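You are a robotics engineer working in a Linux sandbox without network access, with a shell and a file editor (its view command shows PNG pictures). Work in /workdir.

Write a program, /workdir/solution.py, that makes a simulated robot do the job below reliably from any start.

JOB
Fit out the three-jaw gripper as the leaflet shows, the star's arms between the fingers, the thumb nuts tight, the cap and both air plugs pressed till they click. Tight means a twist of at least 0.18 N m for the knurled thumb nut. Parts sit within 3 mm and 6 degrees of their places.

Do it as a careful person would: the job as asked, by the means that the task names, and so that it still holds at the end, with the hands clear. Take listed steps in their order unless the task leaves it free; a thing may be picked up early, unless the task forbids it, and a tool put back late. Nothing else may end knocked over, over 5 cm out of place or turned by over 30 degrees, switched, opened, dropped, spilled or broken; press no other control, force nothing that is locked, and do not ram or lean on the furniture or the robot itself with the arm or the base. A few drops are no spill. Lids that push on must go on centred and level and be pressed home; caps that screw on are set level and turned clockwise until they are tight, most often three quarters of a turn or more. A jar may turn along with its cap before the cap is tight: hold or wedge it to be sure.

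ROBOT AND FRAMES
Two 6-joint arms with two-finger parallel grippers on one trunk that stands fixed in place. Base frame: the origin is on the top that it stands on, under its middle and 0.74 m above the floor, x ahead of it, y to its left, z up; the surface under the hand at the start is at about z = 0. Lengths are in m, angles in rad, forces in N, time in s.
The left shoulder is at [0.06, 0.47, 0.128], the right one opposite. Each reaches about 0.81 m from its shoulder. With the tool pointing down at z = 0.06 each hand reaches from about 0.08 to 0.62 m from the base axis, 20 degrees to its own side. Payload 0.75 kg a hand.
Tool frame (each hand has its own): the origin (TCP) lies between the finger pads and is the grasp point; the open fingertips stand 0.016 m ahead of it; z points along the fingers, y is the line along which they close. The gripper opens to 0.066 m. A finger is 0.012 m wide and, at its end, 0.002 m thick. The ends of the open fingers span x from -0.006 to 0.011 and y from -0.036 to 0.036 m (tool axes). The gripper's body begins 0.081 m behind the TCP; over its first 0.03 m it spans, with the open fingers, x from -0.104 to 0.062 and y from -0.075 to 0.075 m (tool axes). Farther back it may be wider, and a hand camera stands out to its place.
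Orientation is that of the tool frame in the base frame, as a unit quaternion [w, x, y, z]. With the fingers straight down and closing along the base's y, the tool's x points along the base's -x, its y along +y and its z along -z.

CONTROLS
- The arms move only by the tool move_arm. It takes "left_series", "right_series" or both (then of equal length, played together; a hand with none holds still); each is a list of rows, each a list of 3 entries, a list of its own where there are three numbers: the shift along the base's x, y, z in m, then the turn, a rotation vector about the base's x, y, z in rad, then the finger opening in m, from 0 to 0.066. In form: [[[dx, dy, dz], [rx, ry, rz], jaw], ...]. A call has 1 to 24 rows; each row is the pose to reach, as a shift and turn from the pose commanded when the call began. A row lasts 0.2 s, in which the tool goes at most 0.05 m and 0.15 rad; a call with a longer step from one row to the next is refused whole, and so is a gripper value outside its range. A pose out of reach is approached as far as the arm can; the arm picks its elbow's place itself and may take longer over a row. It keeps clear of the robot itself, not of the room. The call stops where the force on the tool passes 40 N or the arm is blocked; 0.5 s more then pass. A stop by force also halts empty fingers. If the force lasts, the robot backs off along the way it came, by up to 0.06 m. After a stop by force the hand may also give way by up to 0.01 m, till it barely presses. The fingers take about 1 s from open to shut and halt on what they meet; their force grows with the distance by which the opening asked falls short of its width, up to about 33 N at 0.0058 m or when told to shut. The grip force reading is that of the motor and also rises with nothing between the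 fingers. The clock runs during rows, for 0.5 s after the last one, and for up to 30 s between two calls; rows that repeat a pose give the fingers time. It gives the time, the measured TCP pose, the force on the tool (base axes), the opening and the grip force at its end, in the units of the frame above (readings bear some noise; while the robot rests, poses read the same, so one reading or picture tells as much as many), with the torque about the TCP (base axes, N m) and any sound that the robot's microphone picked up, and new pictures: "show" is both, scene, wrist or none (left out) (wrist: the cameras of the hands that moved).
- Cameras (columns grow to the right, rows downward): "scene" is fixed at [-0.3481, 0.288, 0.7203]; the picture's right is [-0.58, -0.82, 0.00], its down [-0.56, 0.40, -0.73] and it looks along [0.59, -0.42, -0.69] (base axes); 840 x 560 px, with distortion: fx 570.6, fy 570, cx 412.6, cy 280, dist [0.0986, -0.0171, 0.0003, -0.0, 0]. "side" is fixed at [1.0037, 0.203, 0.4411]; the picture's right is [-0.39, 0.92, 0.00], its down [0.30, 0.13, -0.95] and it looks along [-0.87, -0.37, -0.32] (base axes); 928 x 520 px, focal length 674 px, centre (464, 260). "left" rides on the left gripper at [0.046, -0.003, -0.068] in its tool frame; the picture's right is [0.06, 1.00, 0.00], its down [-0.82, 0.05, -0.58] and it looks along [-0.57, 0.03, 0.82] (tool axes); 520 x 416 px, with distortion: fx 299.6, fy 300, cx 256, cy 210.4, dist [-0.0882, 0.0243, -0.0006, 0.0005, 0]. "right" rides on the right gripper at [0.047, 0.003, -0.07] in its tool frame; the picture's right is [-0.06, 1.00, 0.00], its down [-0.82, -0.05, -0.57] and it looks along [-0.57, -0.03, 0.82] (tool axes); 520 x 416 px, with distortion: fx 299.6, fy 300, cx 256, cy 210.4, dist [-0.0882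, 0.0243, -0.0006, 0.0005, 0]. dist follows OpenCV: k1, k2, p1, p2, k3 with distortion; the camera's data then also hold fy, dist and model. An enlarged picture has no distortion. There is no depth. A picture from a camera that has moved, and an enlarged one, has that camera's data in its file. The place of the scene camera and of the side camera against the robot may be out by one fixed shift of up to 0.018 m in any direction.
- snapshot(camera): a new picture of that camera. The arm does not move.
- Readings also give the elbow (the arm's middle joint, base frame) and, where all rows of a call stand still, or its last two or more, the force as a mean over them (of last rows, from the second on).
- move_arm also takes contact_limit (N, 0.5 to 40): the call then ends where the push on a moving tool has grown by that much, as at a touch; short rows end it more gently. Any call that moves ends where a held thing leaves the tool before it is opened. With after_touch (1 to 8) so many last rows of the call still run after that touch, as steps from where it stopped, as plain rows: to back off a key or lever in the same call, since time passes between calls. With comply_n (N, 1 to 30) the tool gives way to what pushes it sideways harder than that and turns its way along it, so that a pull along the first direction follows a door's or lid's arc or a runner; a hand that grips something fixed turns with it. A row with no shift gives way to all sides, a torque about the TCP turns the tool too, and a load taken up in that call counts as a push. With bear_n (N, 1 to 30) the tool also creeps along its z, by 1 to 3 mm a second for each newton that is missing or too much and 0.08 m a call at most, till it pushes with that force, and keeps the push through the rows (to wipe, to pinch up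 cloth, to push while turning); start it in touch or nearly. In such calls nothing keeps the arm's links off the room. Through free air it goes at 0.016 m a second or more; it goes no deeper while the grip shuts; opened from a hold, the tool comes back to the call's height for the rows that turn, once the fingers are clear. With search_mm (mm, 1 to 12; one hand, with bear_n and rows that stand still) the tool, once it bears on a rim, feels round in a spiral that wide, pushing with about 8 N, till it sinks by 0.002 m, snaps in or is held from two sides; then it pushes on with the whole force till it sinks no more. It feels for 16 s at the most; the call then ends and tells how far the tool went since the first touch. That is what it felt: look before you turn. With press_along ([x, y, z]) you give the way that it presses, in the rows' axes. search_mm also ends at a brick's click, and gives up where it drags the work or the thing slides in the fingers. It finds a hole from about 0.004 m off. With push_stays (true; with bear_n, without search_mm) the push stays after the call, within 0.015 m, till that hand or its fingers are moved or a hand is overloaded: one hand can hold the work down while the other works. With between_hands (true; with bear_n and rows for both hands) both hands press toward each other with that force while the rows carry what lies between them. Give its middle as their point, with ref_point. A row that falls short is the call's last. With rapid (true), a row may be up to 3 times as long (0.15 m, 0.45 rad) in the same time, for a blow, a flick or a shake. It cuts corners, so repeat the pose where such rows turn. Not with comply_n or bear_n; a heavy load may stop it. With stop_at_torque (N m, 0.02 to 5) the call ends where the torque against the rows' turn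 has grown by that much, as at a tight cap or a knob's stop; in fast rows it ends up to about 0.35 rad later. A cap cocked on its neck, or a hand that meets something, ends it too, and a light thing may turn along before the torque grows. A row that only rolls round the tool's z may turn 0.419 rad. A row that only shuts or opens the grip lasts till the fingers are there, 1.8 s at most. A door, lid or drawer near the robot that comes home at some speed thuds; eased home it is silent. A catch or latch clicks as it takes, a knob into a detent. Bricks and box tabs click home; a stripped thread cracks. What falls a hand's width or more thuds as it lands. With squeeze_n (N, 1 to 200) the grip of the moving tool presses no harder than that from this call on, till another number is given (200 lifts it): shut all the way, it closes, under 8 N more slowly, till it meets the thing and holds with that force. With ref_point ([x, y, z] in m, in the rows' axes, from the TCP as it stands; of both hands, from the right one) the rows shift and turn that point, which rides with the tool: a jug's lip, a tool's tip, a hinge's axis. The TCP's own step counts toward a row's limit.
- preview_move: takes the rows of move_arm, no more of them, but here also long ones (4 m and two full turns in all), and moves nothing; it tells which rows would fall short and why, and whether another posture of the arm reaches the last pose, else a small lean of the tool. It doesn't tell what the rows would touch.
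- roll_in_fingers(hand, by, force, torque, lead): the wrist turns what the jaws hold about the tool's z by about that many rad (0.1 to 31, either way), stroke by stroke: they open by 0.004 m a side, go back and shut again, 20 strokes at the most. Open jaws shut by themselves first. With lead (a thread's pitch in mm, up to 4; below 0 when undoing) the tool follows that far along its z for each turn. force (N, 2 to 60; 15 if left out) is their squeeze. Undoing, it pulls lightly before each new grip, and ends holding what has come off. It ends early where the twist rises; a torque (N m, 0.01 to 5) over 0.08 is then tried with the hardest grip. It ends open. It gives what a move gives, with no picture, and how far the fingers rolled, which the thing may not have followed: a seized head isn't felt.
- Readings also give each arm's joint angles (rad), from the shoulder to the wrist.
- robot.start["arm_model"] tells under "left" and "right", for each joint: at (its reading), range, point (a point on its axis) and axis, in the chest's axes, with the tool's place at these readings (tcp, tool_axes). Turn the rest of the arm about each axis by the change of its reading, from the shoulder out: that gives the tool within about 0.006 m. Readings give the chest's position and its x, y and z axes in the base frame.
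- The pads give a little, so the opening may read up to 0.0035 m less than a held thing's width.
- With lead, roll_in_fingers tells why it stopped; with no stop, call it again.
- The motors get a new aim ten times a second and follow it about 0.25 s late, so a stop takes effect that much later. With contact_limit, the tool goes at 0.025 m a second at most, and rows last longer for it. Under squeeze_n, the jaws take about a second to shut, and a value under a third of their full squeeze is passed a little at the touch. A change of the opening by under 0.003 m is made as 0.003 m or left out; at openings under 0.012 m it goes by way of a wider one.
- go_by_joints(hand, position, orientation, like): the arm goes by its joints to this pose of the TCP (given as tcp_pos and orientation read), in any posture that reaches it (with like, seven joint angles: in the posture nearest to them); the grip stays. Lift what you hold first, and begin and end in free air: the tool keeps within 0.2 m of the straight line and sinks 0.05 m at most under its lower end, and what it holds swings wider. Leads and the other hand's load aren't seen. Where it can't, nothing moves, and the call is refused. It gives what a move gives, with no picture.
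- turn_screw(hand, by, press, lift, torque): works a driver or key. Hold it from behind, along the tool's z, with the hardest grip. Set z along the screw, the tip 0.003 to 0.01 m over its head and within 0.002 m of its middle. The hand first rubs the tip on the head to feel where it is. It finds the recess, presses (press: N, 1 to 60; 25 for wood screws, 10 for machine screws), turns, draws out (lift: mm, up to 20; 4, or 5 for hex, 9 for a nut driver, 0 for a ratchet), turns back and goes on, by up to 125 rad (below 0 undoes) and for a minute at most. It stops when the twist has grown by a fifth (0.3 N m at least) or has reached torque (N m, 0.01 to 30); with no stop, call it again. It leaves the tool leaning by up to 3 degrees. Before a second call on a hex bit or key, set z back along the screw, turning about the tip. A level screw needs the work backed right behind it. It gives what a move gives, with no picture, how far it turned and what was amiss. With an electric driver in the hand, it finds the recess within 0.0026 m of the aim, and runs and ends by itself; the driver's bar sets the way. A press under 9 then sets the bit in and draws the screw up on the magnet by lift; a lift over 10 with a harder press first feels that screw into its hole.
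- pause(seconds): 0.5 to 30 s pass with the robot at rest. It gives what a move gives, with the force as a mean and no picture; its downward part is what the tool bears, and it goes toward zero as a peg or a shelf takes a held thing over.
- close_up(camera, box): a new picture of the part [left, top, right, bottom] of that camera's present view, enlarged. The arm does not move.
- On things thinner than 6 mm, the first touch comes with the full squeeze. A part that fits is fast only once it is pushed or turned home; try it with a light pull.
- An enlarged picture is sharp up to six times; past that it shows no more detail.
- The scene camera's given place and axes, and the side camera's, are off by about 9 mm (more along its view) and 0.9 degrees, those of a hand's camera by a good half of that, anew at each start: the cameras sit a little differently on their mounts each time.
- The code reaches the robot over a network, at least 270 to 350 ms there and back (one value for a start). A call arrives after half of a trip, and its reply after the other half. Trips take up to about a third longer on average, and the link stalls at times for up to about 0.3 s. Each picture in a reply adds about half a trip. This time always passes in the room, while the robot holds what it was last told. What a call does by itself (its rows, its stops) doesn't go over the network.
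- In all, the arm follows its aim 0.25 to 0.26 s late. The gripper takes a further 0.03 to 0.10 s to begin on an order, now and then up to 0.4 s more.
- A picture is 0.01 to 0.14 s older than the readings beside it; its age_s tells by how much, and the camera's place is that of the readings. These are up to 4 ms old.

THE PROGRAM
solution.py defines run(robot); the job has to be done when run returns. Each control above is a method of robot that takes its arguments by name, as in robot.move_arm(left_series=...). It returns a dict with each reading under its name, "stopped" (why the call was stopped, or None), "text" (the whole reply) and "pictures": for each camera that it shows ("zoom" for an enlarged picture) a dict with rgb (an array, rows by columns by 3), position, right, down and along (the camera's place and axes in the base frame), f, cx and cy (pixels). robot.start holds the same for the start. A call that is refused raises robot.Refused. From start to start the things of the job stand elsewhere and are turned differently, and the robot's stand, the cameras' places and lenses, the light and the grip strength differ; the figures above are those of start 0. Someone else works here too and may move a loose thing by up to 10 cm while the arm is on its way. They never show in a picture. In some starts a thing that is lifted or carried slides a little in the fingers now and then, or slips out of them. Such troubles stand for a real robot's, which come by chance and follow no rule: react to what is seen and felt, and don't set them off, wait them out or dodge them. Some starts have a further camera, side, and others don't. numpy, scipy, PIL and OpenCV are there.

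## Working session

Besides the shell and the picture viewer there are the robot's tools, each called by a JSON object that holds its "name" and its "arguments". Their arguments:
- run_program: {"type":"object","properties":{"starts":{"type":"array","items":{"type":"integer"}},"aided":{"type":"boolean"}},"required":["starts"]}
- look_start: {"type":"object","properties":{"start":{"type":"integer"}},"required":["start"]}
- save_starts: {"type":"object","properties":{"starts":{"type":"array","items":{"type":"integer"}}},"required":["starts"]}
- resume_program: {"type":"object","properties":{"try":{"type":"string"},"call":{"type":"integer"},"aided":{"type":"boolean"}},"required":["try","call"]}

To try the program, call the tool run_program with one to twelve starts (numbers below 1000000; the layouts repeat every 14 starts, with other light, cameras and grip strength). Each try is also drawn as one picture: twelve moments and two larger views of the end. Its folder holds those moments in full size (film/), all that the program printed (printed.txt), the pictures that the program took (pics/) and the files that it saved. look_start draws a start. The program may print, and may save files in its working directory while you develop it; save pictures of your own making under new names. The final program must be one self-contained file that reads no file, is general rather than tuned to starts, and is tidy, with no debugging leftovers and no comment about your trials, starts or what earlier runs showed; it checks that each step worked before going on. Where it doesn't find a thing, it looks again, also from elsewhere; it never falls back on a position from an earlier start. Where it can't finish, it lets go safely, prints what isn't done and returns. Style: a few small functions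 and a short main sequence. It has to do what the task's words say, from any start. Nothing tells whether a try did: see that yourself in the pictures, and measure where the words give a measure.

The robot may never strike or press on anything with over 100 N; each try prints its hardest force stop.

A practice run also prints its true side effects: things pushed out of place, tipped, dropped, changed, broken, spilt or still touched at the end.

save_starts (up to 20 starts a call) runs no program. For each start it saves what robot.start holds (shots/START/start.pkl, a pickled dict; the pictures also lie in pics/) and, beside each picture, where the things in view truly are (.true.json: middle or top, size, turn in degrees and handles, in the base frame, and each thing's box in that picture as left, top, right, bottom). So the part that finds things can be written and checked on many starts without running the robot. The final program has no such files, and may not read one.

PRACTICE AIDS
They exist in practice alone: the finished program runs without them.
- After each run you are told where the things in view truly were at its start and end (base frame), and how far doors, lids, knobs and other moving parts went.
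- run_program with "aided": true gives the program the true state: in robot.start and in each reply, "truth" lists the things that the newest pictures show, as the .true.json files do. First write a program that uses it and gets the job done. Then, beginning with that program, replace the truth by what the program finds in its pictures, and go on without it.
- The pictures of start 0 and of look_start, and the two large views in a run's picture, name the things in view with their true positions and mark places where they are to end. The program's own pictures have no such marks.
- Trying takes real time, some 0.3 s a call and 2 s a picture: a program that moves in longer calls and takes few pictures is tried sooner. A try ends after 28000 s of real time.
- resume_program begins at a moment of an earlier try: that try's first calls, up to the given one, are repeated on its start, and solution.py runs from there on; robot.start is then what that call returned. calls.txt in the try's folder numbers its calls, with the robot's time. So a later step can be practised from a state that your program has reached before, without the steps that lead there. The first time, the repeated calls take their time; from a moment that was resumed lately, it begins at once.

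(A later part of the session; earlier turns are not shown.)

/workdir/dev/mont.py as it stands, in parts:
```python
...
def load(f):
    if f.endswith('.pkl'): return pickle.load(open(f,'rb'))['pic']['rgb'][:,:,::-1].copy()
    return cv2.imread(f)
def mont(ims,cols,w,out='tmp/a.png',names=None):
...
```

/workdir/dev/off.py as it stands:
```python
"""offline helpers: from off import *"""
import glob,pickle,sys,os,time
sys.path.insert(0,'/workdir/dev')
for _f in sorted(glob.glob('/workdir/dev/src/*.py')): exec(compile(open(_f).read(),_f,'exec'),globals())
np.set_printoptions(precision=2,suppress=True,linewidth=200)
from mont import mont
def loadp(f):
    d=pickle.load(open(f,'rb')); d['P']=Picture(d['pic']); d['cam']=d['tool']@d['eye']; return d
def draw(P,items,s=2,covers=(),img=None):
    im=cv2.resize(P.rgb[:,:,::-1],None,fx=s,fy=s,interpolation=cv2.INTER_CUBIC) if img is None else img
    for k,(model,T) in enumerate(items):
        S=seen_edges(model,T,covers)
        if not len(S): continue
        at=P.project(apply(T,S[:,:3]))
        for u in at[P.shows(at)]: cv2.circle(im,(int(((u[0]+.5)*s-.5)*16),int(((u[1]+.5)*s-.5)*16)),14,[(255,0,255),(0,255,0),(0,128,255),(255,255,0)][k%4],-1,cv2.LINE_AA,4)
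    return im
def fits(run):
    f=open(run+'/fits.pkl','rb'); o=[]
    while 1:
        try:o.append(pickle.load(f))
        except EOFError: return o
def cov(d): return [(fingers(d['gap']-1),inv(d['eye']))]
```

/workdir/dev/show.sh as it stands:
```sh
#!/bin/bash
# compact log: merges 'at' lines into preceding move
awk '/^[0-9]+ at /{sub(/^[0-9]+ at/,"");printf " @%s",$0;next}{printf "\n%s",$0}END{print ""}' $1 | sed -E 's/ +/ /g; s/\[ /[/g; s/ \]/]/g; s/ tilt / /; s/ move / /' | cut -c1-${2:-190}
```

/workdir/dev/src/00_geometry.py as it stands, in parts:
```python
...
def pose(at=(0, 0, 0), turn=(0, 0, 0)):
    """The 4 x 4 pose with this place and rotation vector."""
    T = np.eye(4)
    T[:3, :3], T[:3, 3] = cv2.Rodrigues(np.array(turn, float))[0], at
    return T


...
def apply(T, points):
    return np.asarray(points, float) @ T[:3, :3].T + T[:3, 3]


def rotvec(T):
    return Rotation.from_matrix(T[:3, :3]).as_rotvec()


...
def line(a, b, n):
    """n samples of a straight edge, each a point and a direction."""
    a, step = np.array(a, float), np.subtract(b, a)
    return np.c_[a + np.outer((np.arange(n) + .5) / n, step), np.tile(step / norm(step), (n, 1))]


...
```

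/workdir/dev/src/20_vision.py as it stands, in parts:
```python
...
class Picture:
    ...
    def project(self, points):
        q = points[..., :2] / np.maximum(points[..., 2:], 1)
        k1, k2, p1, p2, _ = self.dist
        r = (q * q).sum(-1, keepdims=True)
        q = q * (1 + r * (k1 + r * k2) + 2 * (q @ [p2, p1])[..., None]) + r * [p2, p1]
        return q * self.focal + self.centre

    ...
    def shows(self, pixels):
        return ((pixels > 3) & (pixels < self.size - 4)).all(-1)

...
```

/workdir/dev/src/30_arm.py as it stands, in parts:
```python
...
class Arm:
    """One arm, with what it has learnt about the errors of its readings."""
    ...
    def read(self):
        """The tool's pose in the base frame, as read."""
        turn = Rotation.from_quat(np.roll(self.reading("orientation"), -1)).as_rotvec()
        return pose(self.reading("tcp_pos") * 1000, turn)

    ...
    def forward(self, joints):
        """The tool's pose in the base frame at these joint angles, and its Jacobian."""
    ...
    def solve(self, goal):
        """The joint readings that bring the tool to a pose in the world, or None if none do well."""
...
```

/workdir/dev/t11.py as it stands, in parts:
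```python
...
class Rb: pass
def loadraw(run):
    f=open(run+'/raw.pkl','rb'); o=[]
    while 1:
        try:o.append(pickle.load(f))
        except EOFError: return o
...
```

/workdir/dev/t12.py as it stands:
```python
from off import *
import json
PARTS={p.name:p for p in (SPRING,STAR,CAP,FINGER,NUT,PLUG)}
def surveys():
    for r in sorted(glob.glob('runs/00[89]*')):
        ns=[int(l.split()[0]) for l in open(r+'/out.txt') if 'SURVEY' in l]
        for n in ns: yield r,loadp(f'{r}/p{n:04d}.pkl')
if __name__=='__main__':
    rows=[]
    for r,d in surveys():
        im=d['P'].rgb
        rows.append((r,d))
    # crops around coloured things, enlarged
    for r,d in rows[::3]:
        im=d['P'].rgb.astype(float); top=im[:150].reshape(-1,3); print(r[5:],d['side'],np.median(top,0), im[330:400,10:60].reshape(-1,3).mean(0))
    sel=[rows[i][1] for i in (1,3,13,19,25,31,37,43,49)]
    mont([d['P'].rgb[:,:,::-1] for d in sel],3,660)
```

View /workdir/tmp/a.png

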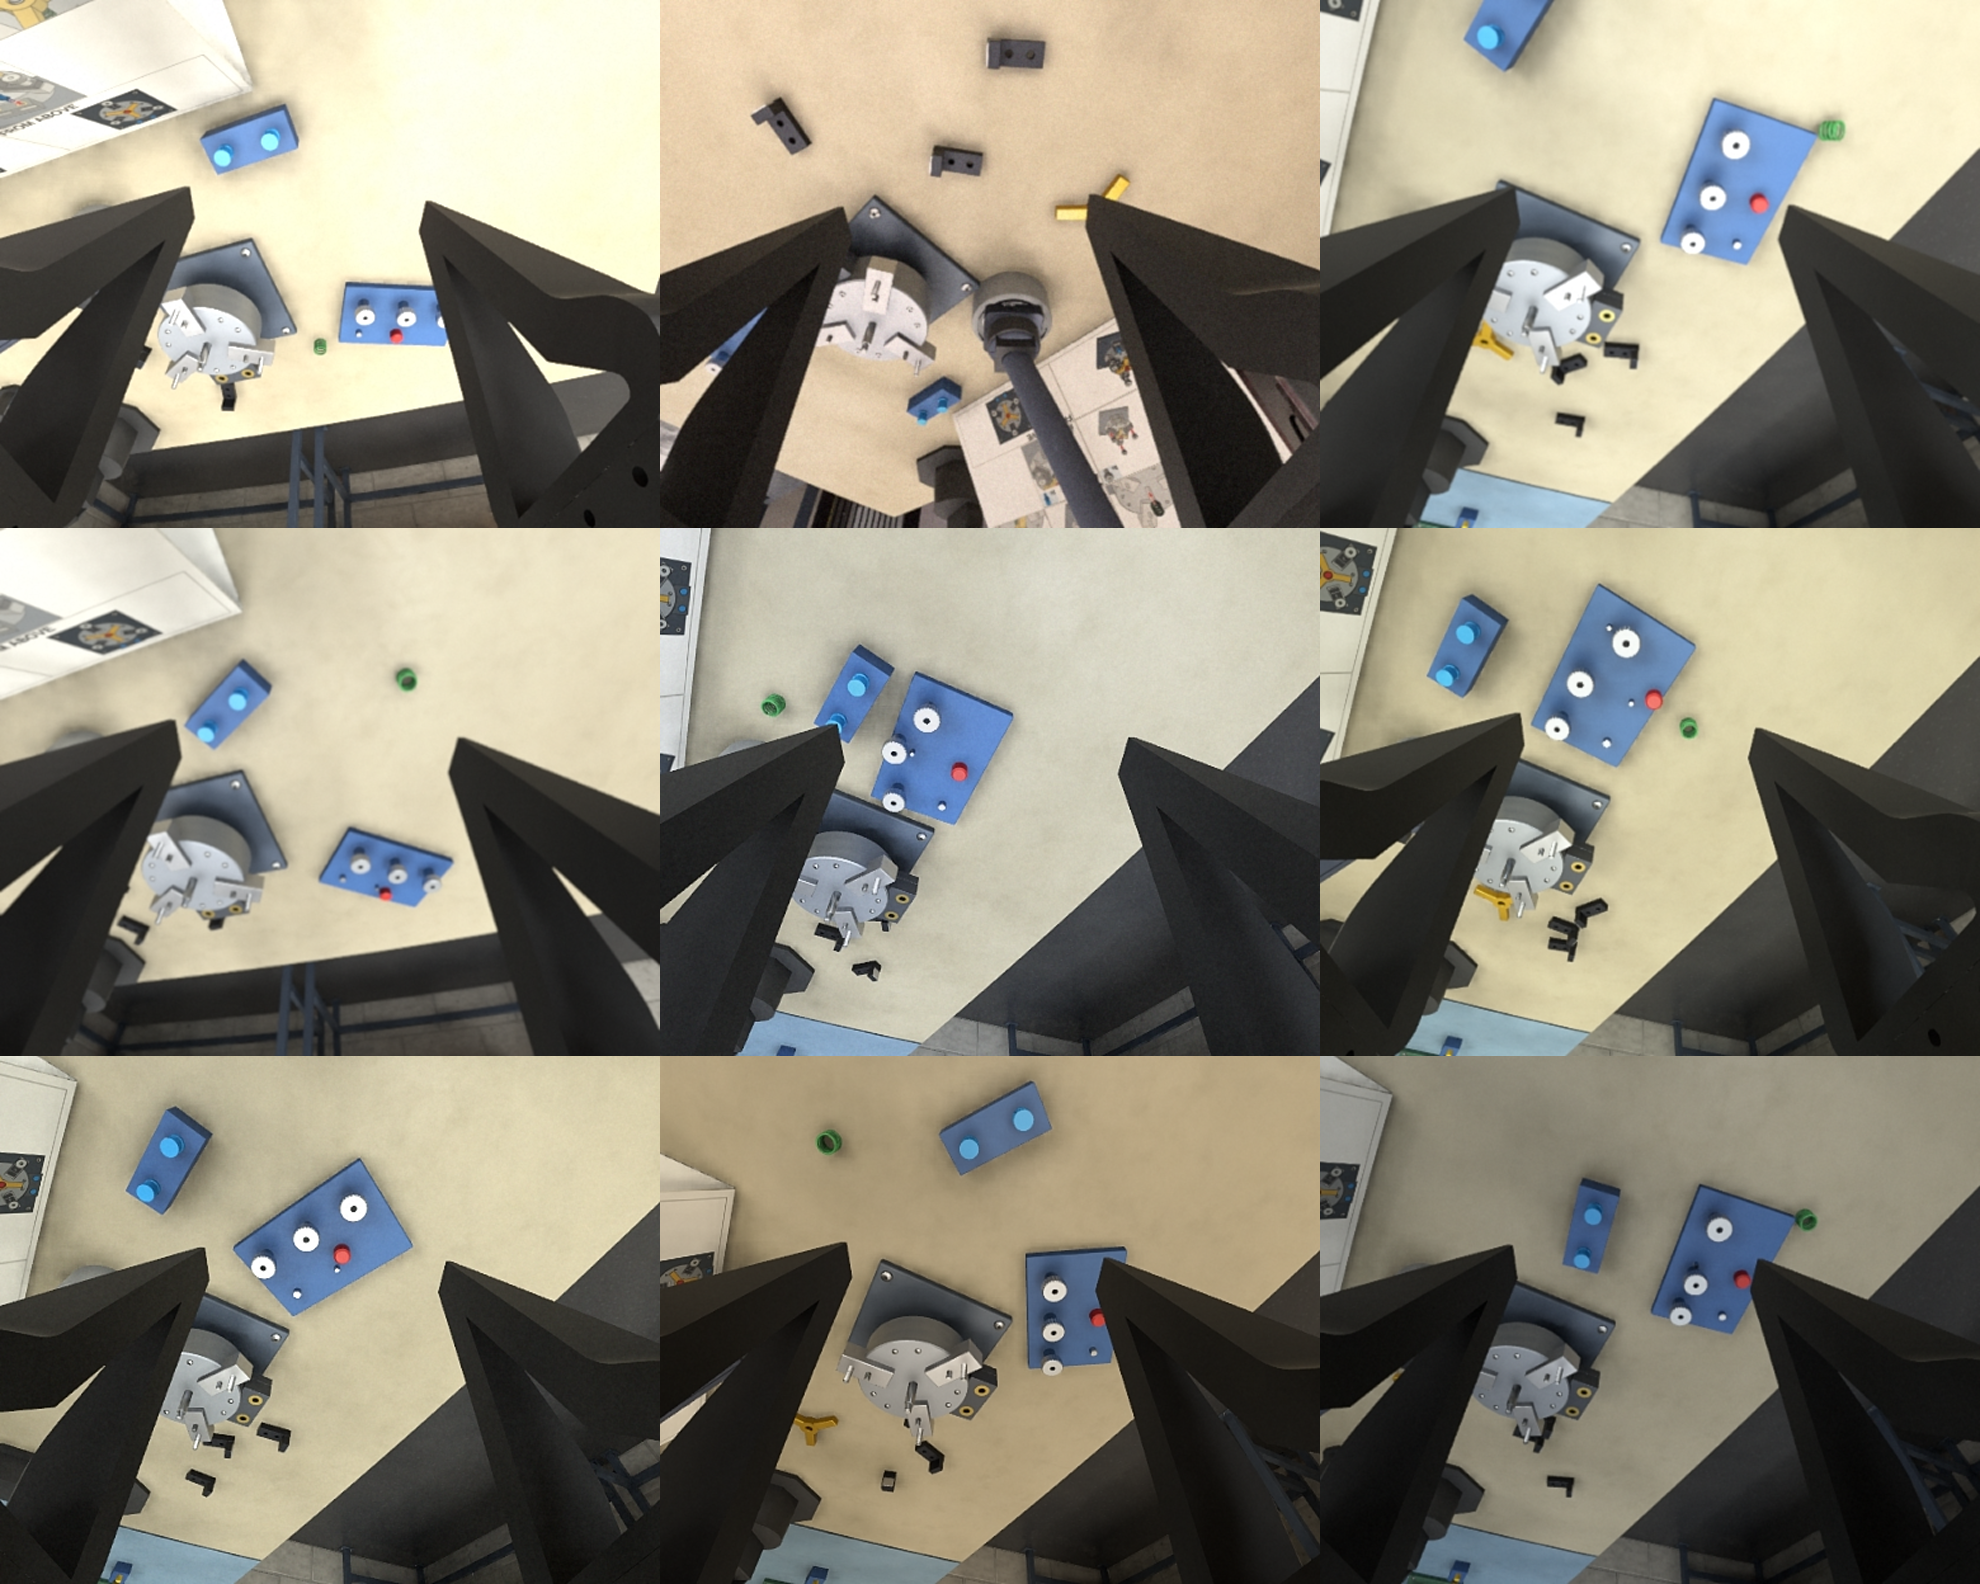

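```bash
cd /workdir && dev/show.sh runs/013_start5/out.txt 150 | awk '/PLAN nut/{p=1} p' | head -110 | cut -c1-150
```

```text
133 PLAN nut left 2.921608772522017
134 . l t257 [82.2 161. 101.8] [0.4 -0.4] F [1.5 -0.5 3.6] gap 42.1 g0 
135 sight nut 0.77 [88.85 155.95 12.68] [4.39 -3.17 0.23] [0.11 0.76 0.]
136 . l t260 [87.3 155.7 67.9] [0.2 -0.2] F [0.7 -2.8 4.5] gap 42.1 g0 
137 . l t261 [88. 156.8 66.1] [0. 0.1] F [-1.8 0.9 1.6] gap 42.1 g0 
138 . l t263 [90.3 154.1 53.9] [0. 0.1] F [0.8 -2.9 4.] gap 42.1 g0 
139 . l t264 [89. 156.9 46.2] [-0.3 -0.1] F [0.8 -2.5 4.9] gap 42.1 g0 
140 . l t265 [89.4 157.8 45.] [0.1 0.1] F [2. -0.9 3.3] gap 42.1 g0 
141 . l t266 [88. 156.7 44.9] [-0. -0.1] F [-1.3 0.9 2.6] gap 42.1 g0 
142 . l t267 [88.1 157. 43.9] [-0.2 -0.] F [-3.1 3.3 1.7] gap 42.1 g0 
143 . l t268 [88.1 156.6 43.1] [-0.2 0.1] F [-3.4 4.7 0.8] gap 42.1 g0 
144 . l t270 [88.3 156.5 42.6] [-0. 0.3] F [-3.9 5.3 0.9] gap 42.1 g0 
145 . l t271 [87.5 155.5 42.9] [-0.2 0.1] F [-5.9 6.1 0.7] gap 42.1 g0 
146 . l t272 [88.2 154.6 43.3] [-0. 0.] F [-2.5 1. 0.] gap 42.1 g0 
147 . l t274 [88.9 154.3 43.4] [0.2 -0.1] F [-4.1 4.5 -1.1] gap 24.3 g33 
148 . l t276 [88. 156.6 66.2] [-0.8 1.2] F [-1.5 0.1 -7.4] gap 24.3 g33 
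149 inspect 0.65 [-0.02 0.34 31.89] [-1.31 -0.89 1.13] [1.04 0.56 0.]
150 . l t282 [-43.9 5.9 194.7] [1.8 -2.] F [-2. 11.8 -5.4] gap 24.3 g33 
151 . l t283 [-64. -1.8 191.9] [1.7 -1.7] F [0.1 7.5 -0.9] gap 24.3 g33 
152 . l t285 [-68.8 -1.7 171.2] [0.8 -2.1] F [0.8 -3.1 3.1] gap 24.3 g34 
153 inspect 0.64 [-0.21 0.38 32.1] [-0.19 0.04 0.21] [0.08 -0.05 0.]
154 trim 0.56 [-0.19 -1.44 1.38] [0.14 0.05 0.06]
155 . l t287 [-70.6 -0.2 165.2] [0.1 -1.7] F [-0.9 2.7 0.6] gap 24.3 g33 @ [-1.12 -0.93 31.09] [-0.3 -0.2 -0.1] tq [-0.23 -0.09 0.]
156 . l t288 [-70.6 0.2 163.3] [0.2 -1.5] F [-0.2 -2.5 4.1] gap 24.3 g33 @ [-1.1 -0.41 29.17] [-0.1 -0.2 -0.1] tq [0.08 0.01 -0.01]
157 . l t289 [-69.7 0.5 160.] [0. -1.2] F [-0.7 -3.7 4.6] gap 24.3 g32 @ [-0.27 0.04 25.94] [0.1 0.1 -0.2] tq [0.25 -0.04 0.]
158 . l t290 [-68.9 1.5 156.3] [-0.2 -1.2] F [-0.4 -2.7 3.7] gap 24.3 g33 @ [0.34 1.05 22.23] [0. 0.3 -0.2] tq [0.28 -0.05 0.03]
159 . l t291 [-68.3 1. 154.3] [-0. -1.1] F [0.8 -1.3 3.] gap 24.3 g33 @ [1.02 0.6 20.22] [0.2 0.2 0.3] tq [0.25 0.09 0.]
160 . l t292 [-68.4 -0. 151.] [0.1 -1.4] F [-0.1 -3.3 4.] gap 24.3 g34 @ [1.01 -0.57 16.94] [0. -0. 0.2] tq [0.26 -0.02 0.01]
161 . l t294 [-68.6 0.7 148.2] [0. -1.2] F [0.4 -3.1 3.4] gap 24.3 g33 @ [0.77 0.29 14.12] [0.1 0.1 0.2] tq [0.26 -0.02 0.02]
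162 . l t295 [-68.7 0.8 147.8] [0. -1.2] F [1.1 0.4 2.7] gap 24.3 g33 @ [0.67 0.39 13.72] [0.1 0.1 0.2] tq [0.27 -0.01 -0.04]
163 . l t296 [-68.9 0.7 147.6] [0. -1.2] F [-0.2 -0.7 2.9] gap 24.3 g34 @ [0.47 0.29 13.52] [0.1 0.1 0.2] tq [0.24 0.01 0.03]
164 . l t297 [-70.2 0.1 143.] [0.1 -1.5] F [1.5 -4.1 3.9] gap 24.3 g34 @ [-0.81 -0.48 8.94] [-0.1 -0.1 -0.] tq [0.22 0.08 0.05]
165 . l t298 [-70.2 -0.1 142.6] [0.1 -1.6] F [1. -3.7 3.4] gap 24.3 g33 @ [-0.82 -0.74 8.54] [-0.2 -0.1 -0.2] tq [0.27 -0.01 -0.01]
166 . l t299 [-69.6 0.4 140.5] [0.2 -1.6] F [2. -5. 8.7] gap 24.3 g33 @ [-0.15 -0.27 6.45] [-0.2 -0.2 -0.] tq [0.37 -0.01 0.02]
168 . l t301 [-69.5 0.4 140.5] [0.2 -1.6] F [0.3 0.9 0.4] gap 35.4 g0 
169 . l t304 [-70.8 3.5 136.7] [-0.4 0.5] F [-1.4 10.5 -3.3] gap 35.4 g0 
170 . l t305 [-69.1 1.3 136.6] [-0. 0.5] F [-1.6 10.3 -1.7] gap 35.4 g0 
171 . l t306 [-69. -0.9 137.3] [0. 0.] F [-0.5 5.5 0.1] gap 35.4 g0 
172 . l t307 [-68.9 -1.1 137.3] [-0. -0.1] F [-0.2 5.3 -0.9] gap 35.4 g0 
173 . l t308 [-68.8 -1.7 137.3] [0.1 -0.3] F [-0.4 -1.9 2.3] gap 35.4 g0 
175 NUT 0.7597040540749845 [-70.11 -0.67 108.63]
176 . l t310 [-69.8 -1.7 137.1] [-0. -0.2] F [-0.2 0.8 0.4] gap 24.8 g33 
177 . l {'stop_at_torque': 0.2} t314 [-71.9 0.7 136.9] [-1.3 1.1] F [-4.3 13.9 0.2] gap 24.8 g33 
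177 STROKE 0 None [-0.24 0. 0.04] -117.58703910711259
178 . l t316 [-71.8 0.8 136.9] [-1.3 1.1] F [0.3 1.1 -0.3] gap 34.8 g0 
179 . l t320 [-65.9 -0.6 140.1] [0.7 1.9] F [-2.2 9.3 -2.6] gap 34.8 g0 
180 . l t322 [-67.7 -3.1 135.9] [0.1 0.8] F [1. -8.9 2.7] gap 34.8 g0 
181 . l t323 [-69.3 0. 131.] [-0.2 0.5] F [1.2 -11.6 2.] gap 34.8 g0 
182 . l t324 [-70. 0.3 130.5] [-0.4 0.2] F [0.8 -10.6 0.2] gap 23.2 g33 
183 . l {'stop_at_torque': 0.2} t328 [-68.2 -0.4 130.6] [-2.3 2.] F [0. 2.1 -10.9] gap 22.7 g33 
183 STROKE 1 None [-0.49 -0.19 0.08] -117.77523236630415
184 . l t330 [-68.2 -0.5 130.6] [-2.3 2.1] F [-1. 3. -1.2] gap 34.8 g0 
185 . l t334 [-69.9 2.7 136.] [0.7 3.3] F [-0.4 1.7 -4.9] gap 34.8 g0 
186 . l t335 [-70. -2.7 140.] [0.3 -0.4] F [1.6 -13.1 1.9] gap 34.8 g0 
187 . l t336 [-69.1 -1. 140.6] [0.1 -0.5] F [0.7 -12.6 1.2] gap 34.8 g0 
188 . l t338 [-68.7 1.3 140.7] [-0.2 0.2] F [0.8 -3.8 -1.4] gap 34.8 g0 
189 . l t339 [-68.7 1.4 140.9] [-0.1 0.1] F [-0.2 -0.9 -1.9] gap 34.8 g0 
190 . l t340 [-70.5 1.2 141.] [-0.1 0.1] F [0.4 -6.1 -0.1] gap 24.3 g33 
191 . l {'stop_at_torque': 0.2} t344 [-68.6 -0.3 141.3] [-2.4 1.7] F [0. 0.3 -6.5] gap 24.3 g33 
191 STROKE 2 None [-0.31 0.03 0.08] -118.18293369794236
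192 . l t346 [-68.5 -0.3 141.4] [-2.2 1.8] F [0.2 3.5 -1.8] gap 35.4 g0 
193 . l t351 [-68.2 1.1 141.] [0.1 2.5] F [1.2 -3.5 -1.4] gap 35.4 g0 
194 . l t352 [-68.9 -0.4 136.8] [0.3 0.8] F [0.9 -12.9 1.7] gap 35.4 g0 
195 . l t353 [-70. -0.6 136.2] [0.1 0.7] F [1.5 -13.7 1.9] gap 24.3 g33 
196 . l {'stop_at_torque': 0.2} t357 [-69.9 0.3 136.6] [-2.5 2.7] F [-0.8 2.2 -9.8] gap 24.3 g33 
196 STROKE 3 None [-0.36 -0.06 0.09] -117.89372743092798
197 . l t360 [-69.8 0.3 136.7] [-2.3 2.8] F [-0.3 3.7 -2.5] gap 35.4 g0 
198 . l t364 [-68.7 1.1 138.2] [0.8 3.2] F [0.1 -1. -2.6] gap 35.4 g0 
199 . l t365 [-70.3 -2. 139.3] [0.2 0.2] F [2.2 -13.2 2.3] gap 35.4 g0 
200 . l t366 [-69. -0.4 139.4] [-0.1 -0.3] F [1.5 -13.1 2.4] gap 35.4 g0 
202 NUT 0.6428909240130256 [-69.94 -1.46 106.23]
203 . l t369 [-69.9 0. 139.7] [-0.3 -0.3] F [1.3 -13.5 1.8] gap 24.3 g33 
204 . l {'stop_at_torque': 0.2} t373 [-69.7 0.2 140.] [-2.5 1.4] F [-0.6 1.5 -11.6] gap 24.3 g33 
204 STROKE 4 None [-0.41 -0.08 0.05] -118.09186326962256
205 . l t375 [-69.6 0.1 140.1] [-2.5 1.4] F [0.2 3.9 -3.] gap 35.4 g0 
206 . l t379 [-67.3 2.3 142.6] [0.4 2.4] F [1.2 -0.7 -1.1] gap 35.4 g0 
207 . l t380 [-68.4 -2.1 136.4] [0. 0.9] F [1.9 -13.2 1.4] gap 35.4 g0 
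208 . l t382 [-69. 0.3 136.8] [0. 0.] F [2. -12.4 2.1] gap 35.4 g0 
209 . l t383 [-69.9 0.3 136.6] [-0.1 -0.] F [1.4 -11.3 0.1] gap 24.3 g33 
210 . l {'stop_at_torque': 0.2} t387 [-69.3 0. 137.] [-3. 2.1] F [-1. 2.3 -10.4] gap 24.3 g33 
210 STROKE 5 None [-0.52 0.01 0.07] -118.24213675518004
211 . l t389 [-69.5 -0.1 137.1] [-2.9 2.3] F [-0.7 3.8 -1.5] gap 35.4 g0 
212 . l t393 [-69.5 2.3 138.] [0.4 3.2] F [1.1 -1.8 -3.9] gap 35.4 g0 
213 . l t394 [-70.4 -2.4 139.] [0.2 0.2] F [1.9 -13.1 2.1] gap 35.4 g0 
214 . l t395 [-68.5 -0.5 139.6] [0.2 0.] F [1.1 -12.6 2.3] gap 35.4 g0 
215 . l t397 [-70. 0.4 139.] [-0. -0.1] F [-0.3 -14.3 1.5] gap 24.3 g32 
216 . l {'stop_at_torque': 0.2} t401 [-69.2 0.2 139.1] [-2.7 1.7] F [-1.9 -1.7 -8.6] gap 24.3 g33 
216 STROKE 6 None [-0.38 -0.12 0.03] -118.2397587433755
217 . l t403 [-69.2 0.1 139.2] [-2.7 1.7] F [-0.3 4.1 -2.1] gap 35.4 g0 
218 . l t408 [-67.4 2.7 141.4] [0.4 2.8] F [-0.7 4.7 -4.7] gap 35.4 g0 
219 . l t409 [-69.2 -2.1 138.5] [-0. 0.5] F [0.7 -12.7 1.7] gap 35.4 g0 
220 . l t410 [-69.1 -0.5 138.8] [0. -0.2] F [2.4 -13.4 1.6] gap 35.4 g0 
221 . l t411 [-69.6 -0.4 138.4] [-0.1 -0.3] F [1.4 -12.8 2.5] gap 24.3 g33 
222 . l {'stop_at_torque': 0.2} t415 [-70. 0.2 138.7] [-2.5 1.5] F [-1.3 3.7 -10.8] gap 24.3 g33 
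222 STROKE 7 None [-0.47 -0.08 0.03] -118.25881330611512
223 . l t417 [-69.9 0.2 138.8] [-2.4 1.6] F [-0.5 3. -1.5] gap 35.4 g0 
224 . l t421 [-67.8 2.6 142.1] [0.5 2.7] F [0.5 0.1 -0.5] gap 35.4 g0 
225 . l t423 [-69.2 -2.2 136.9] [0.1 0.3] F [2. -13.3 1.9] gap 35.4 g0 
226 . l t424 [-69.2 -0.6 137.] [0.2 0.3] F [1.2 -12.6 1.6] gap 35.4 g0 
228 NUT 0.6893798377535629 [-69.79 -1.1 104.97]
229 . l t426 [-69.7 -0.5 137.] [0.1 0.3] F [0.3 -12.9 1.7] gap 24.3 g33 
230 . l {'stop_at_torque': 0.2} t430 [-69.9 0.2 137.5] [-2.7 2.5] F [-2.1 4.8 -11.5] gap 24.3 g33 
230 STROKE 8 None [-0.52 -0.1 0.09] -118.15977475768868
231 . l t432 [-69.8 0.1 137.6] [-2.7 2.7] F [-0.3 3.3 -2.3] gap 35.4 g0 
232 . l t437 [-67.5 1.3 138.7] [0.4 3.4] F [0.7 -2.7 -1.5] gap 35.4 g0 
233 . l t438 [-69.6 -2.1 139.4] [0.3 0.2] F [2.6 -12.3 1.9] gap 35.4 g0 
234 . l t439 [-69.9 -0.4 138.9] [0.1 -0.3] F [1.6 -11.8 3.1] gap 35.4 g0 
235 . l t440 [-69.1 1.3 139.5] [0. 0.] F [-1.3 -2.1 -1.9] gap 35.4 g0 
236 . l t442 [-69.1 1.4 139.8] [0. 0.] F [0.1 0.5 -3.3] gap 35.4 g0 
237 . l t443 [-70.1 1.2 139.7] [-0.3 -0.] F [-1.4 2.1 -3.3] gap 24.3 g33 
```

```bash
cd /workdir && python3 - <<'E'
import pickle
f=open('runs/013_start5/raw.pkl','rb'); R=[]
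while 1:
    try: R.append(pickle.load(f))
    except EOFError: break
print(R[100][4]['text']); print(R[100][4].keys())
for r in R:
    if r[4].get('stopped'): print(r[0],r[4]['text'][:600]); break
E
cat dev/t11.py | head -50
```

```text
time: 204.5
left_tcp_pos: [0.2668, 0.3731, 0.2435]
left_orientation: [0.0, 0.206, 0.978, 0.023]
left_contact_force: [1.9, -1.1, 0.4]
left_wrist_torque: [-0.02, 0.02, -0.02]
left_finger_gap: 0.0232
left_grasp_force: 0.0
left_joint angles: [0.478, -0.424, 0.0, 1.937, -0.045, 1.641, 0.058]
left_elbow: [-0.001, 0.5019, 0.4261]
right_tcp_pos: [0.1326, 0.0372, 0.1392]
right_orientation: [-0.28, 0.009, 0.96, 0.014]
right_contact_force: [2.3, 5.9, -3.2]
right_wrist_torque: [-0.08, 0.05, 0.09]
right_finger_gap: 0.0216
right_grasp_force: 32.9
right_joint angles: [1.225, 0.668, 0.0, 0.965, 0.546, 1.669, 1.255]
right_elbow: [0.139, -0.251, 0.3271]
right joints allow a turn about the tool's z of: [1.745, -4.189]
chest position: [-0.0, 0.0, 0.1279]
chest axes: [[1.0, 0.0, 0.0], [0.0, 1.0, 0.0], [0.0, 0.0, 1.0]]
dict_keys(['stopped', 'text', 'time', 'left_tcp_pos', 'left_orientation', 'left_contact_force', 'left_wrist_torque', 'left_finger_gap', 'left_grasp_force', 'left_joint angles', 'left_elbow', 'right_tcp_pos', 'right_orientation', 'right_contact_force', 'right_wrist_torque', 'right_finger_gap', 'right_grasp_force', 'right_joint angles', 'right_elbow', "right joints allow a turn about the tool's z of", 'chest position', 'chest axes'])
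305 time: 587.0
left_tcp_pos: [0.1215, 0.0438, 0.1421]
left_orientation: [-0.011, 0.821, 0.571, -0.002]
left_contact_force: [0.4, 2.7, -0.8]
left_wrist_torque: [-0.29, -0.04, -0.22]
left_finger_gap: 0.0243
left_grasp_force: 32.8
left_joint angles: [1.421, 0.279, 0.0, 1.487, 0.014, 1.395, -0.51]
left_elbow: [0.0811, 0.332, 0.3999]
right_tcp_pos: [0.2598, -0.3652, 0.2418]
right_orientation: [-0.013, -0.225, 0.974, 0.033]
right_contact_force: [-0.2, -0.2, 0.3]
right_wrist_torque: [-0.02, -0.03, -0.01]
right_finger_gap: 0.0297
right_grasp_force: 0.0
right_joint angles: [0.422, -0.433, 0.0, 1.951, 0.07
from off import *
class Rb: pass
def loadraw(run):
    f=open(run+'/raw.pkl','rb'); o=[]
    while 1:
        try:o.append(pickle.load(f))
        except EOFError: return o
def series(run,side):
    S=int(run.split('start')[-1]); r=Rb(); r.start=pickle.load(open(f'shots/{S%14}/start.pkl','rb')); a=Arm(r,side); A=a.read; o=[]
    for n,s,c,k,rep in loadraw(run):
        if s!=side or c!='move_arm': continue
        a.reply={**a.reply,**rep}; row=k[side+'_series'][-1]
        A=pose(A[:3,3]+np.array(row[0])*1e3,row[1])@pose(turn=rotvec(A))
        if rep['stopped']: A=a.read
        q=a.joints; qa=q.copy()
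        for _ in range(6):
            T,J=a.forward(qa); qa+=np.linalg.solve(J,np.r_[A[:3,3]-T[:3,3],rotvec(A@inv(T))])
        J=a.forward(q)[1]; tau=-J.T@np.r_[a.reading('contact_force')/1e3,a.reading('wrist_torque')]
        o.append(np.r_[n,rep['time'],q,qa,tau,len(k[side+'_series'])])
    return np.array(o)
if __name__=='__main__':
  img=np.full((1500,1900,3),255,np.uint8)
  for r,(run,side) in enumerate((('runs/013_start5','left'),('runs/013_start5','right'),('runs/013_start6','left'),('runs/013_start6','right'),('runs/013_start12','right'))):
    D=series(run,side); D=D[D[:,0]<175]; lag=D[:,8:14]-D[:,2:8]; tau=D[:,14:20]; dq=np.r_[np.zeros((1,6)),np.diff(D[:,2:8],axis=0)]
    for j in range(6):
        k,b=np.polyfit(lag[:,j],tau[:,j],1); up,dn=lag[dq[:,j]>.004,j]*1e3,lag[dq[:,j]<-.004,j]*1e3
        print(run[-7:],side,j,'kp %.1f b %.2f res %.3f'%(k,b,np.std(tau[:,j]-k*lag[:,j]-b)),'lag up %.1f±%.1f down %.1f±%.1f'%(np.median(up),np.std(up),np.median(dn),np.std(dn)),'tau up %.2f dn %.2f'%(np.median(tau[dq[:,j]>.004,j]),np.median(tau[dq[:,j]<-.004,j])))
        sx=max(abs(lag[:,j]).max(),1e-3); sy=abs(tau[:,j]).max(); c=(j*315+160,r*300+150)
        cv2.line(img,(c[0]-150,c[1]),(c[0]+150,c[1]),(200,200,200)); cv2.line(img,(c[0],c[1]-140),(c[0],c[1]+140),(200,200,200)); cv2.putText(img,f'{sx*1e3:.0f}mrad {sy:.2f}Nm',(c[0]-150,c[1]-130),0,.45,(0,0,0))
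        for l,t,d in zip(lag[:,j],tau[:,j],dq[:,j]): cv2.circle(img,(int(c[0]+l/sx*145),int(c[1]-t/sy*135)),2,(0,0,255) if d>.002 else (255,0,0) if d<-.002 else (0,160,0),-1)
  cv2.imwrite('tmp/a.png',img)
```

```bash
cd /workdir && cat > dev/t13.py <<'E'
from t11 import *
for run,side in (('runs/013_start5','left'),('runs/013_start6','right')):
    S=int(run.split('start')[-1]); r=Rb(); r.start=pickle.load(open(f'shots/{S%14}/start.pkl','rb')); a=Arm(r,side); A=a.read; i=0
    for n,s,c,k,rep in loadraw(run):
        if s!=side or c!='move_arm': continue
        a.reply={**a.reply,**rep}; row=k[side+'_series'][-1]
        A=pose(A[:3,3]+np.array(row[0])*1e3,row[1])@pose(turn=rotvec(A))
        q=a.joints; qa=q.copy()
        for _ in range(6):
            T,J=a.forward(qa); qa+=np.linalg.solve(J,np.r_[A[:3,3]-T[:3,3],rotvec(A@inv(T))])
        i+=1
        if i<14 or i%9==0 or 175<n<200: print(n,len(k[side+'_series']),(A[:3,3]-a.read[:3,3]).round(1),np.degrees(rotvec(A@inv(a.read))).round(1),((qa-q)*1e3).round(0),rep['stopped'] or '')
        if n>260: break
    print()
E
python3 dev/t13.py
```

```text
2 12 [-1.6 -0.8 -0.2] [ 0.1 -0.7 -0.5] [ 10. -10.   9.  -5.  -8.   3.] 
4 20 [-0.3 -1.5 -1.2] [ 0.1 -0.5 -0.6] [  8.   5.  -2. -10.  -2.  -5.] 
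6 13 [ 3.3 -2.9  1.2] [-0.5 -0.5  0.2] [ -3.   6. -12.  -4.  -5.   0.] 
8 15 [-0.4 -0.6 -4.6] [0.1 0.6 0.1] [-3.  6.  5.  9. -7. -1.] 
10 20 [0.4 2.3 9.4] [-1.3 -1.2 -0.2] [  2. -30.  13. -11. -12.  -1.] 
11 2 [0.4 2.1 9.3] [-1.3 -1.3 -0.1] [  3. -29.  12. -13. -12.   2.] 
13 20 [-1.3  1.8  4.9] [-0.9 -0.9  0.3] [  9. -21.   9. -15.  -8.  17.] 
14 5 [-0.7  0.7  4.7] [-1.  -0.8  0.2] [  7. -17.   5. -13.  -9.  12.] 
16 18 [ 2.6 -1.4 -0.6] [ 0.4  0.1 -0.1] [ 6. 13. -7. -6. -1.  4.] 
34 20 [ 0.9 -1.2 -7. ] [ 0.9 -0.3 -0.4] [  9.  25.   7. -12. -19.   7.] 
35 1 [ 0.8 -1.  -7.3] [ 0.9 -0.3 -0.4] [  9.  27.   7. -12. -21.   7.] 
37 9 [ 0.4  0.1 -6.7] [ 0.7 -0.5 -0.1] [  9.  23.   8. -14. -22.  16.] 
38 3 [ 0.5 -0.1 -6.2] [ 0.9 -0.4  0.1] [  9.  27.   3. -15. -17.  20.] 
44 10 [ 1.7 -0.2 -4.6] [ 0.1 -1.  -0.1] [  4.   1.  14. -16. -21.   4.] 
55 1 [ 1.6 -0.7 -2.5] [ 0.1 -0.9  0.2] [  4.   3.   5. -15. -13.  11.] 
64 1 [ 2.  -0.2 -3.7] [ 0.4 -1.  -0.2] [  5.   6.   3. -20. -10.   7.] 
73 1 [  2.9   1.3 -21. ] [ 2.1 -0.3  0.2] [  2.  42.   7. -22. -19.  13.] 
138 3 [ 1.3  0.8 -5.2] [0.5 0.4 0.2] [-4. 16. -2. -0. -3. -1.] 
147 1 [ 4.6 -2.9  0.4] [ 0.2 -0.3 -0.1] [ -1.  13. -21.  -8.   7.   2.] 
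159 1 [ 0.6 -1.3 -3.3] [ 0.1  0.4 -0. ] [-4.  9. -2.  6. -4. -5.] 
169 7 [ 2.1 -4.2  1.8] [ 0.1 -0.5 -0.2] [  0.  14. -27.  -8.  14.  -2.] 
176 1 [ 3.  -1.9  2.1] [-0.1 -0.5 -0. ] [ -2.   5. -14.  -9.   7.  -1.] 
177 16 [ 5.1 -4.3  2.2] [-1.8 -1.  -0.4] [ -5.  -7.   3. -12. -29.  -9.] 
178 1 [ 5.  -4.4  2.2] [-1.8 -1.  -0.1] [ -4.  -7.   2. -12. -29.  -5.] 
179 16 [ 1.8 -3.8  1.9] [-0.1 -0.4  0.4] [  0.  10. -22.  -7.   9.   7.] 
180 1 [ 0.6 -0.6  5.9] [-0.9 -0.3  0.1] [  0. -13.  -1.  -3.  -3.   2.] 
181 1 [ 0.9 -0.6 11.8] [-1.4 -0.5 -0.2] [  0. -23.  -7.  -5.   4.  -3.] 
182 1 [ 1.6 -0.9 12.4] [-1.1 -0.7 -0.2] [  1. -19. -14.  -9.  12.  -1.] 
183 16 [-0.1 -0.2 12.1] [-1.8 -0.6 -1. ] [  3. -29.   2.  -5.  -5. -14.] 
184 1 [-0.1 -0.1 12.1] [-1.9 -0.6 -0.9] [  2. -31.   4.  -5.  -8. -12.] 
185 17 [ 0.7 -2.7 15.8] [-1.9 -0.7  0.4] [  2. -23. -21.  -7.  10.   9.] 
186 2 [ 1.8 -0.1 12.8] [-1.5 -0.4  0.5] [ -3. -24.  -8.  -3.   5.   7.] 
187 1 [ 1.9  0.9 12.2] [-1.  -0.3  0.2] [ -3. -21. -10.  -3.  13.   1.] 
188 1 [ 1.6 -0.4 11.5] [-1.2 -0.5 -0.1] [ -1. -19. -12.  -5.   9.  -2.] 
189 1 [ 1.3 -1.9 10.6] [-1.2 -0.5 -0.4] [  0. -15. -15.  -6.   6.  -5.] 
190 1 [ 3.  -1.7 10.5] [-1.2 -0.5 -0.1] [ -4. -14. -14.  -6.   6.  -4.] 
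191 16 [ 1.3 -0.1 10.1] [-1.5 -1.  -0.7] [  3. -24.   1. -13.  -6.  -7.] 
192 1 [ 1.2 -0.1 10. ] [-1.6 -0.8 -0.5] [  2. -25.   3. -10.  -8.  -5.] 
193 17 [ 0.4 -1.1  8.8] [-0.9 -0.8  0.2] [  5. -13. -10. -12.   6.  10.] 
194 2 [ 0.2 -0.7 11.9] [-1.8 -0.6  0.2] [  2. -26.  -2.  -6.  -3.   7.] 
195 1 [ 1.3 -0.5 12.5] [-1.6 -0.7  0.2] [  1. -25.  -6.  -9.   2.   6.] 
196 16 [ 1.3 -1.3 12. ] [-1.9 -0.8 -0.5] [  2. -25.  -4. -10.  -5.  -5.] 
197 1 [ 1.2 -1.3 11.9] [-2.  -0.7 -0.2] [  1. -26.  -2.  -7.  -7.  -1.] 
198 17 [ 0.8 -2.4 13.4] [-1.6 -0.5  0.2] [  1. -19. -18.  -4.   9.   5.] 
199 2 [ 2.1 -0.4 12.3] [-1.8 -0.3  0.2] [ -4. -26.  -4.  -1.  -2.  -1.] 
209 1 [ 1.4 -1.  12.5] [-1.8 -0.7  0.1] [  1. -26.  -4.  -8.  -3.   4.] 
218 17 [ 1.5 -3.2 10.6] [-1.2 -0.6  0.2] [  1. -10. -22.  -7.   9.   4.] 
229 1 [ 2.5 -1.2 12.4] [-1.7 -0.5 -0.2] [ -3. -24.  -8.  -5.  -0.  -6.] 
238 16 [ 2.4 -1.5 11.1] [-1.9 -0.7 -0.6] [ -2. -24.  -3.  -8.  -8. -12.] 
247 2 [ 2.  -0.7 12.5] [-1.6 -0.3  0.2] [ -4. -24.  -8.  -1.   2.  -0.] 
258 1 [ 3.9 -1.3 12. ] [-1.7 -0.6  0.2] [ -6. -21.  -9.  -6.   1.  -0.] 

1 20 [ 0.2 -1.6 -0.3] [ 0.3 -0.9  0.3] [  1. -13.  15.  -8. -16.  -6.] 
2 15 [ 0.4  1.3 -4.7] [-0.5 -1.3  0.3] [ 20.  -9.  22. -18. -30.  14.] 
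20 8 [ 2.9  2.9 -7.3] [-1.3 -0.2  0.3] [ 22.  20.   7. -18. -21.  19.] 
22 20 [-0.2  3.9 -6.2] [-0.2 -1.1  0.5] [ 14.  12.   8. -20. -17.   2.] 
23 1 [-0.2  3.7 -6.4] [-0.2 -1.1  0.5] [ 14.  11.   9. -20. -18.   2.] 
25 12 [ 2.2  5.2 -4. ] [ 0.3 -1.4  0. ] [  7.  13.  -6. -21. -17.   7.] 
27 14 [ 0.2  3.1 -8.8] [-0.8  0.4 -0.4] [-1. 24. -9.  5. -1.  5.] 
29 20 [1.5 2.  5.3] [ 2.3 -1.7  0.2] [  6. -27.  23. -19. -42.   4.] 
30 2 [1.6 1.9 5.3] [ 2.2 -1.8  0.2] [  7. -27.  23. -21. -41.   4.] 
32 20 [-0.2  0.9  2.9] [ 1.2 -1.4 -0.6] [ 15. -14.  11. -29. -23.  31.] 
33 6 [0.5 1.4 2.1] [ 0.9 -1.4 -0.6] [ 15.  -8.   7. -33. -20.  33.] 
35 20 [ 3.2  2.6 -6.2] [-1.  -0.3 -0.2] [ 20.  15.   9. -18. -21.  23.] 
36 1 [ 3.1  2.6 -6.4] [-1.  -0.3 -0.2] [ 21.  15.  10. -18. -21.  24.] 
89 2 [ 1.3  3.  -9.5] [-0.8  0.3 -0.2] [  1.  37. -16.  -2.  -7.   5.] 
101 1 [ 0.6  3.4 -7.1] [-0.7  0.6 -0. ] [ -5.  26. -16.  10.   3.  -6.] 
110 1 [ 1.6  3.3 -7.5] [-0.3  0.6 -0.1] [-7. 22. -9. 10. -6. -7.] 
119 1 [  0.7   3.5 -10.7] [-0.3  0.8 -0.2] [ -7.  25.  -3.  14. -17.  -8.] 
```

```bash
cd /workdir && grep -h -A3 "preview" runs/00[2-5]_start4/out.txt runs/00[2-5]_start4/printed.txt 2>/dev/null | cut -c1-420 | head -24; grep -h "out of reach" runs/013_start*/out.txt | cut -c150-520 | head -3; python3 - <<'E'
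import json,glob,numpy as np
for s in range(14):
    seen={}
    for f in glob.glob(f'shots/{s}/pics/*.true.json'):
        d=json.load(open(f)); d=d if isinstance(d,list) else d['things']
        for t in d: seen[t['name']]=t
    l=seen.get('leaflet'); print(s,l and (l['centre'],l['yaw'],l['size']),[ (k,v['centre'],v['yaw']) for k,v in seen.items() if k.split()[-1] not in 'leaflet board cap finger holder nut plug spring star'.split()])
E
```

```text
preview -1.57 0.1 every row is in reach
preview -1.57 0.08 every row is in reach
preview -1.57 0.06 every row is in reach
preview -1.57 0.04 left hand would fall short: row 1 (row 1: the arm would meet the robot's body; short by 0.021 m and 0.035 rad; no clear posture reaches the last pose from here)
preview 0 0.1 every row is in reach
preview 0 0.08 every row is in reach
preview 0 0.06 every row is in reach
preview 0 0.04 left hand would fall short: row 1 (row 1: the arm would meet the robot's body; short by 0.008 m and 0.052 rad; no clear posture reaches the last pose from here; it does with the tool turned by [-0.192, 0.192, 0.0] rad about the base axes)
preview -3.0 0.1 every row is in reach
preview -3.0 0.08 left hand would fall short: row 1 (row 1: the arm would meet the robot's body; short by 0.003 m and 0.035 rad; no clear posture reaches the last pose from here; it does with the tool turned by [0.262, 0.035, 0.0] rad about the base axes)
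preview -3.0 0.06 left hand would fall short: row 1 (row 1: the arm would meet the robot's body; short by 0.021 m and 0.175 rad; no clear posture reaches the last pose from here; it does with the tool turned by [0.262, 0.035, 0.0] rad about the base axes)
preview -3.0 0.04 left hand would fall short: row 1 (row 1: the arm would meet the robot's body; short by 0.038 m and 0.314 rad; no clear posture reaches the last pose from here; it does with the tool turned by [-0.419, 0.314, 0.0] rad about the base axes)
4 go left [0.1335 0.0619 0.151 ] err mm [0.1695 0.096  5.9436] deg [-1.05 -0.06 -0.24] None
6 go left [0.1274 0.0842 0.2168] err mm [ -1.5512  -5.0622 -23.3564] deg [ 2.64  0.44 -0.24] None
9 go left [0.1409 0.0344 0.1669] err mm [-0.8718  2.7469 16.017 ] deg [-2.35 -0.71 -0.08] None
 as far as the arm can: row 9 (row 9: the arm would meet the robot's body; short by 0.0 m and 0.07 rad)
 as far as the arm can: row 9 (row 9: the arm would meet the robot's body; short by 0.0 m and 0.087 rad)
hed as far as the arm can: row 10 (row 10: the arm would meet the robot's body; short by 0.0 m and 0.157 rad)
0 ([-0.122, 0.173, 0.133], 44.0, [0.42, 0.193, 0.265]) []
1 None []
2 None []
3 None []
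4 None []
5 None []
6 None []
7 None []
8 None []
9 None []
10 None []
11 None []
12 None []
13 None []
```

```bash
cd /workdir && cat > dev/t14.py <<'E'
from t12 import *
g=np.stack(np.meshgrid(np.arange(-600,600,3.),np.arange(600,-600,-3.)),-1); G=np.concatenate([g,0*g[...,:1]],-1)
ims={}
for r,d in surveys():
    P=d['P']; c=apply(inv(d['cam']),G); px=P.project(c); ok=P.shows(px)&(c[...,2]>50)&(norm(c[...,:2],axis=-1)<1.3*c[...,2])
    im=cv2.remap(P.rgb,px.astype(np.float32),None,cv2.INTER_LINEAR)
    hand=cv2.remap(cv2.dilate(cv2.morphologyEx((P.rgb.max(2)<70).astype(np.uint8),cv2.MORPH_OPEN,np.ones((25,25))),np.ones((9,9))),px.astype(np.float32),None,cv2.INTER_NEAREST)
    ok&=hand==0
    o,dist=ims.setdefault(r,(np.zeros_like(im),np.full(ok.shape,1e9)))
    dd=norm(c,axis=-1); m=ok&(dd<dist); o[m]=im[m]; dist[m]=dd[m]
T=[]
for r,(o,_) in ims.items():
    o=o[:,:,::-1].copy()
    for x in (-400,-300,-200): cv2.line(o,((x+600)//3,0),((x+600)//3,400),(255,0,255))
    T.append(o)
mont(T,3,640,names=list(ims))
E
python3 dev/t14.py
```

```text
(no output)
```

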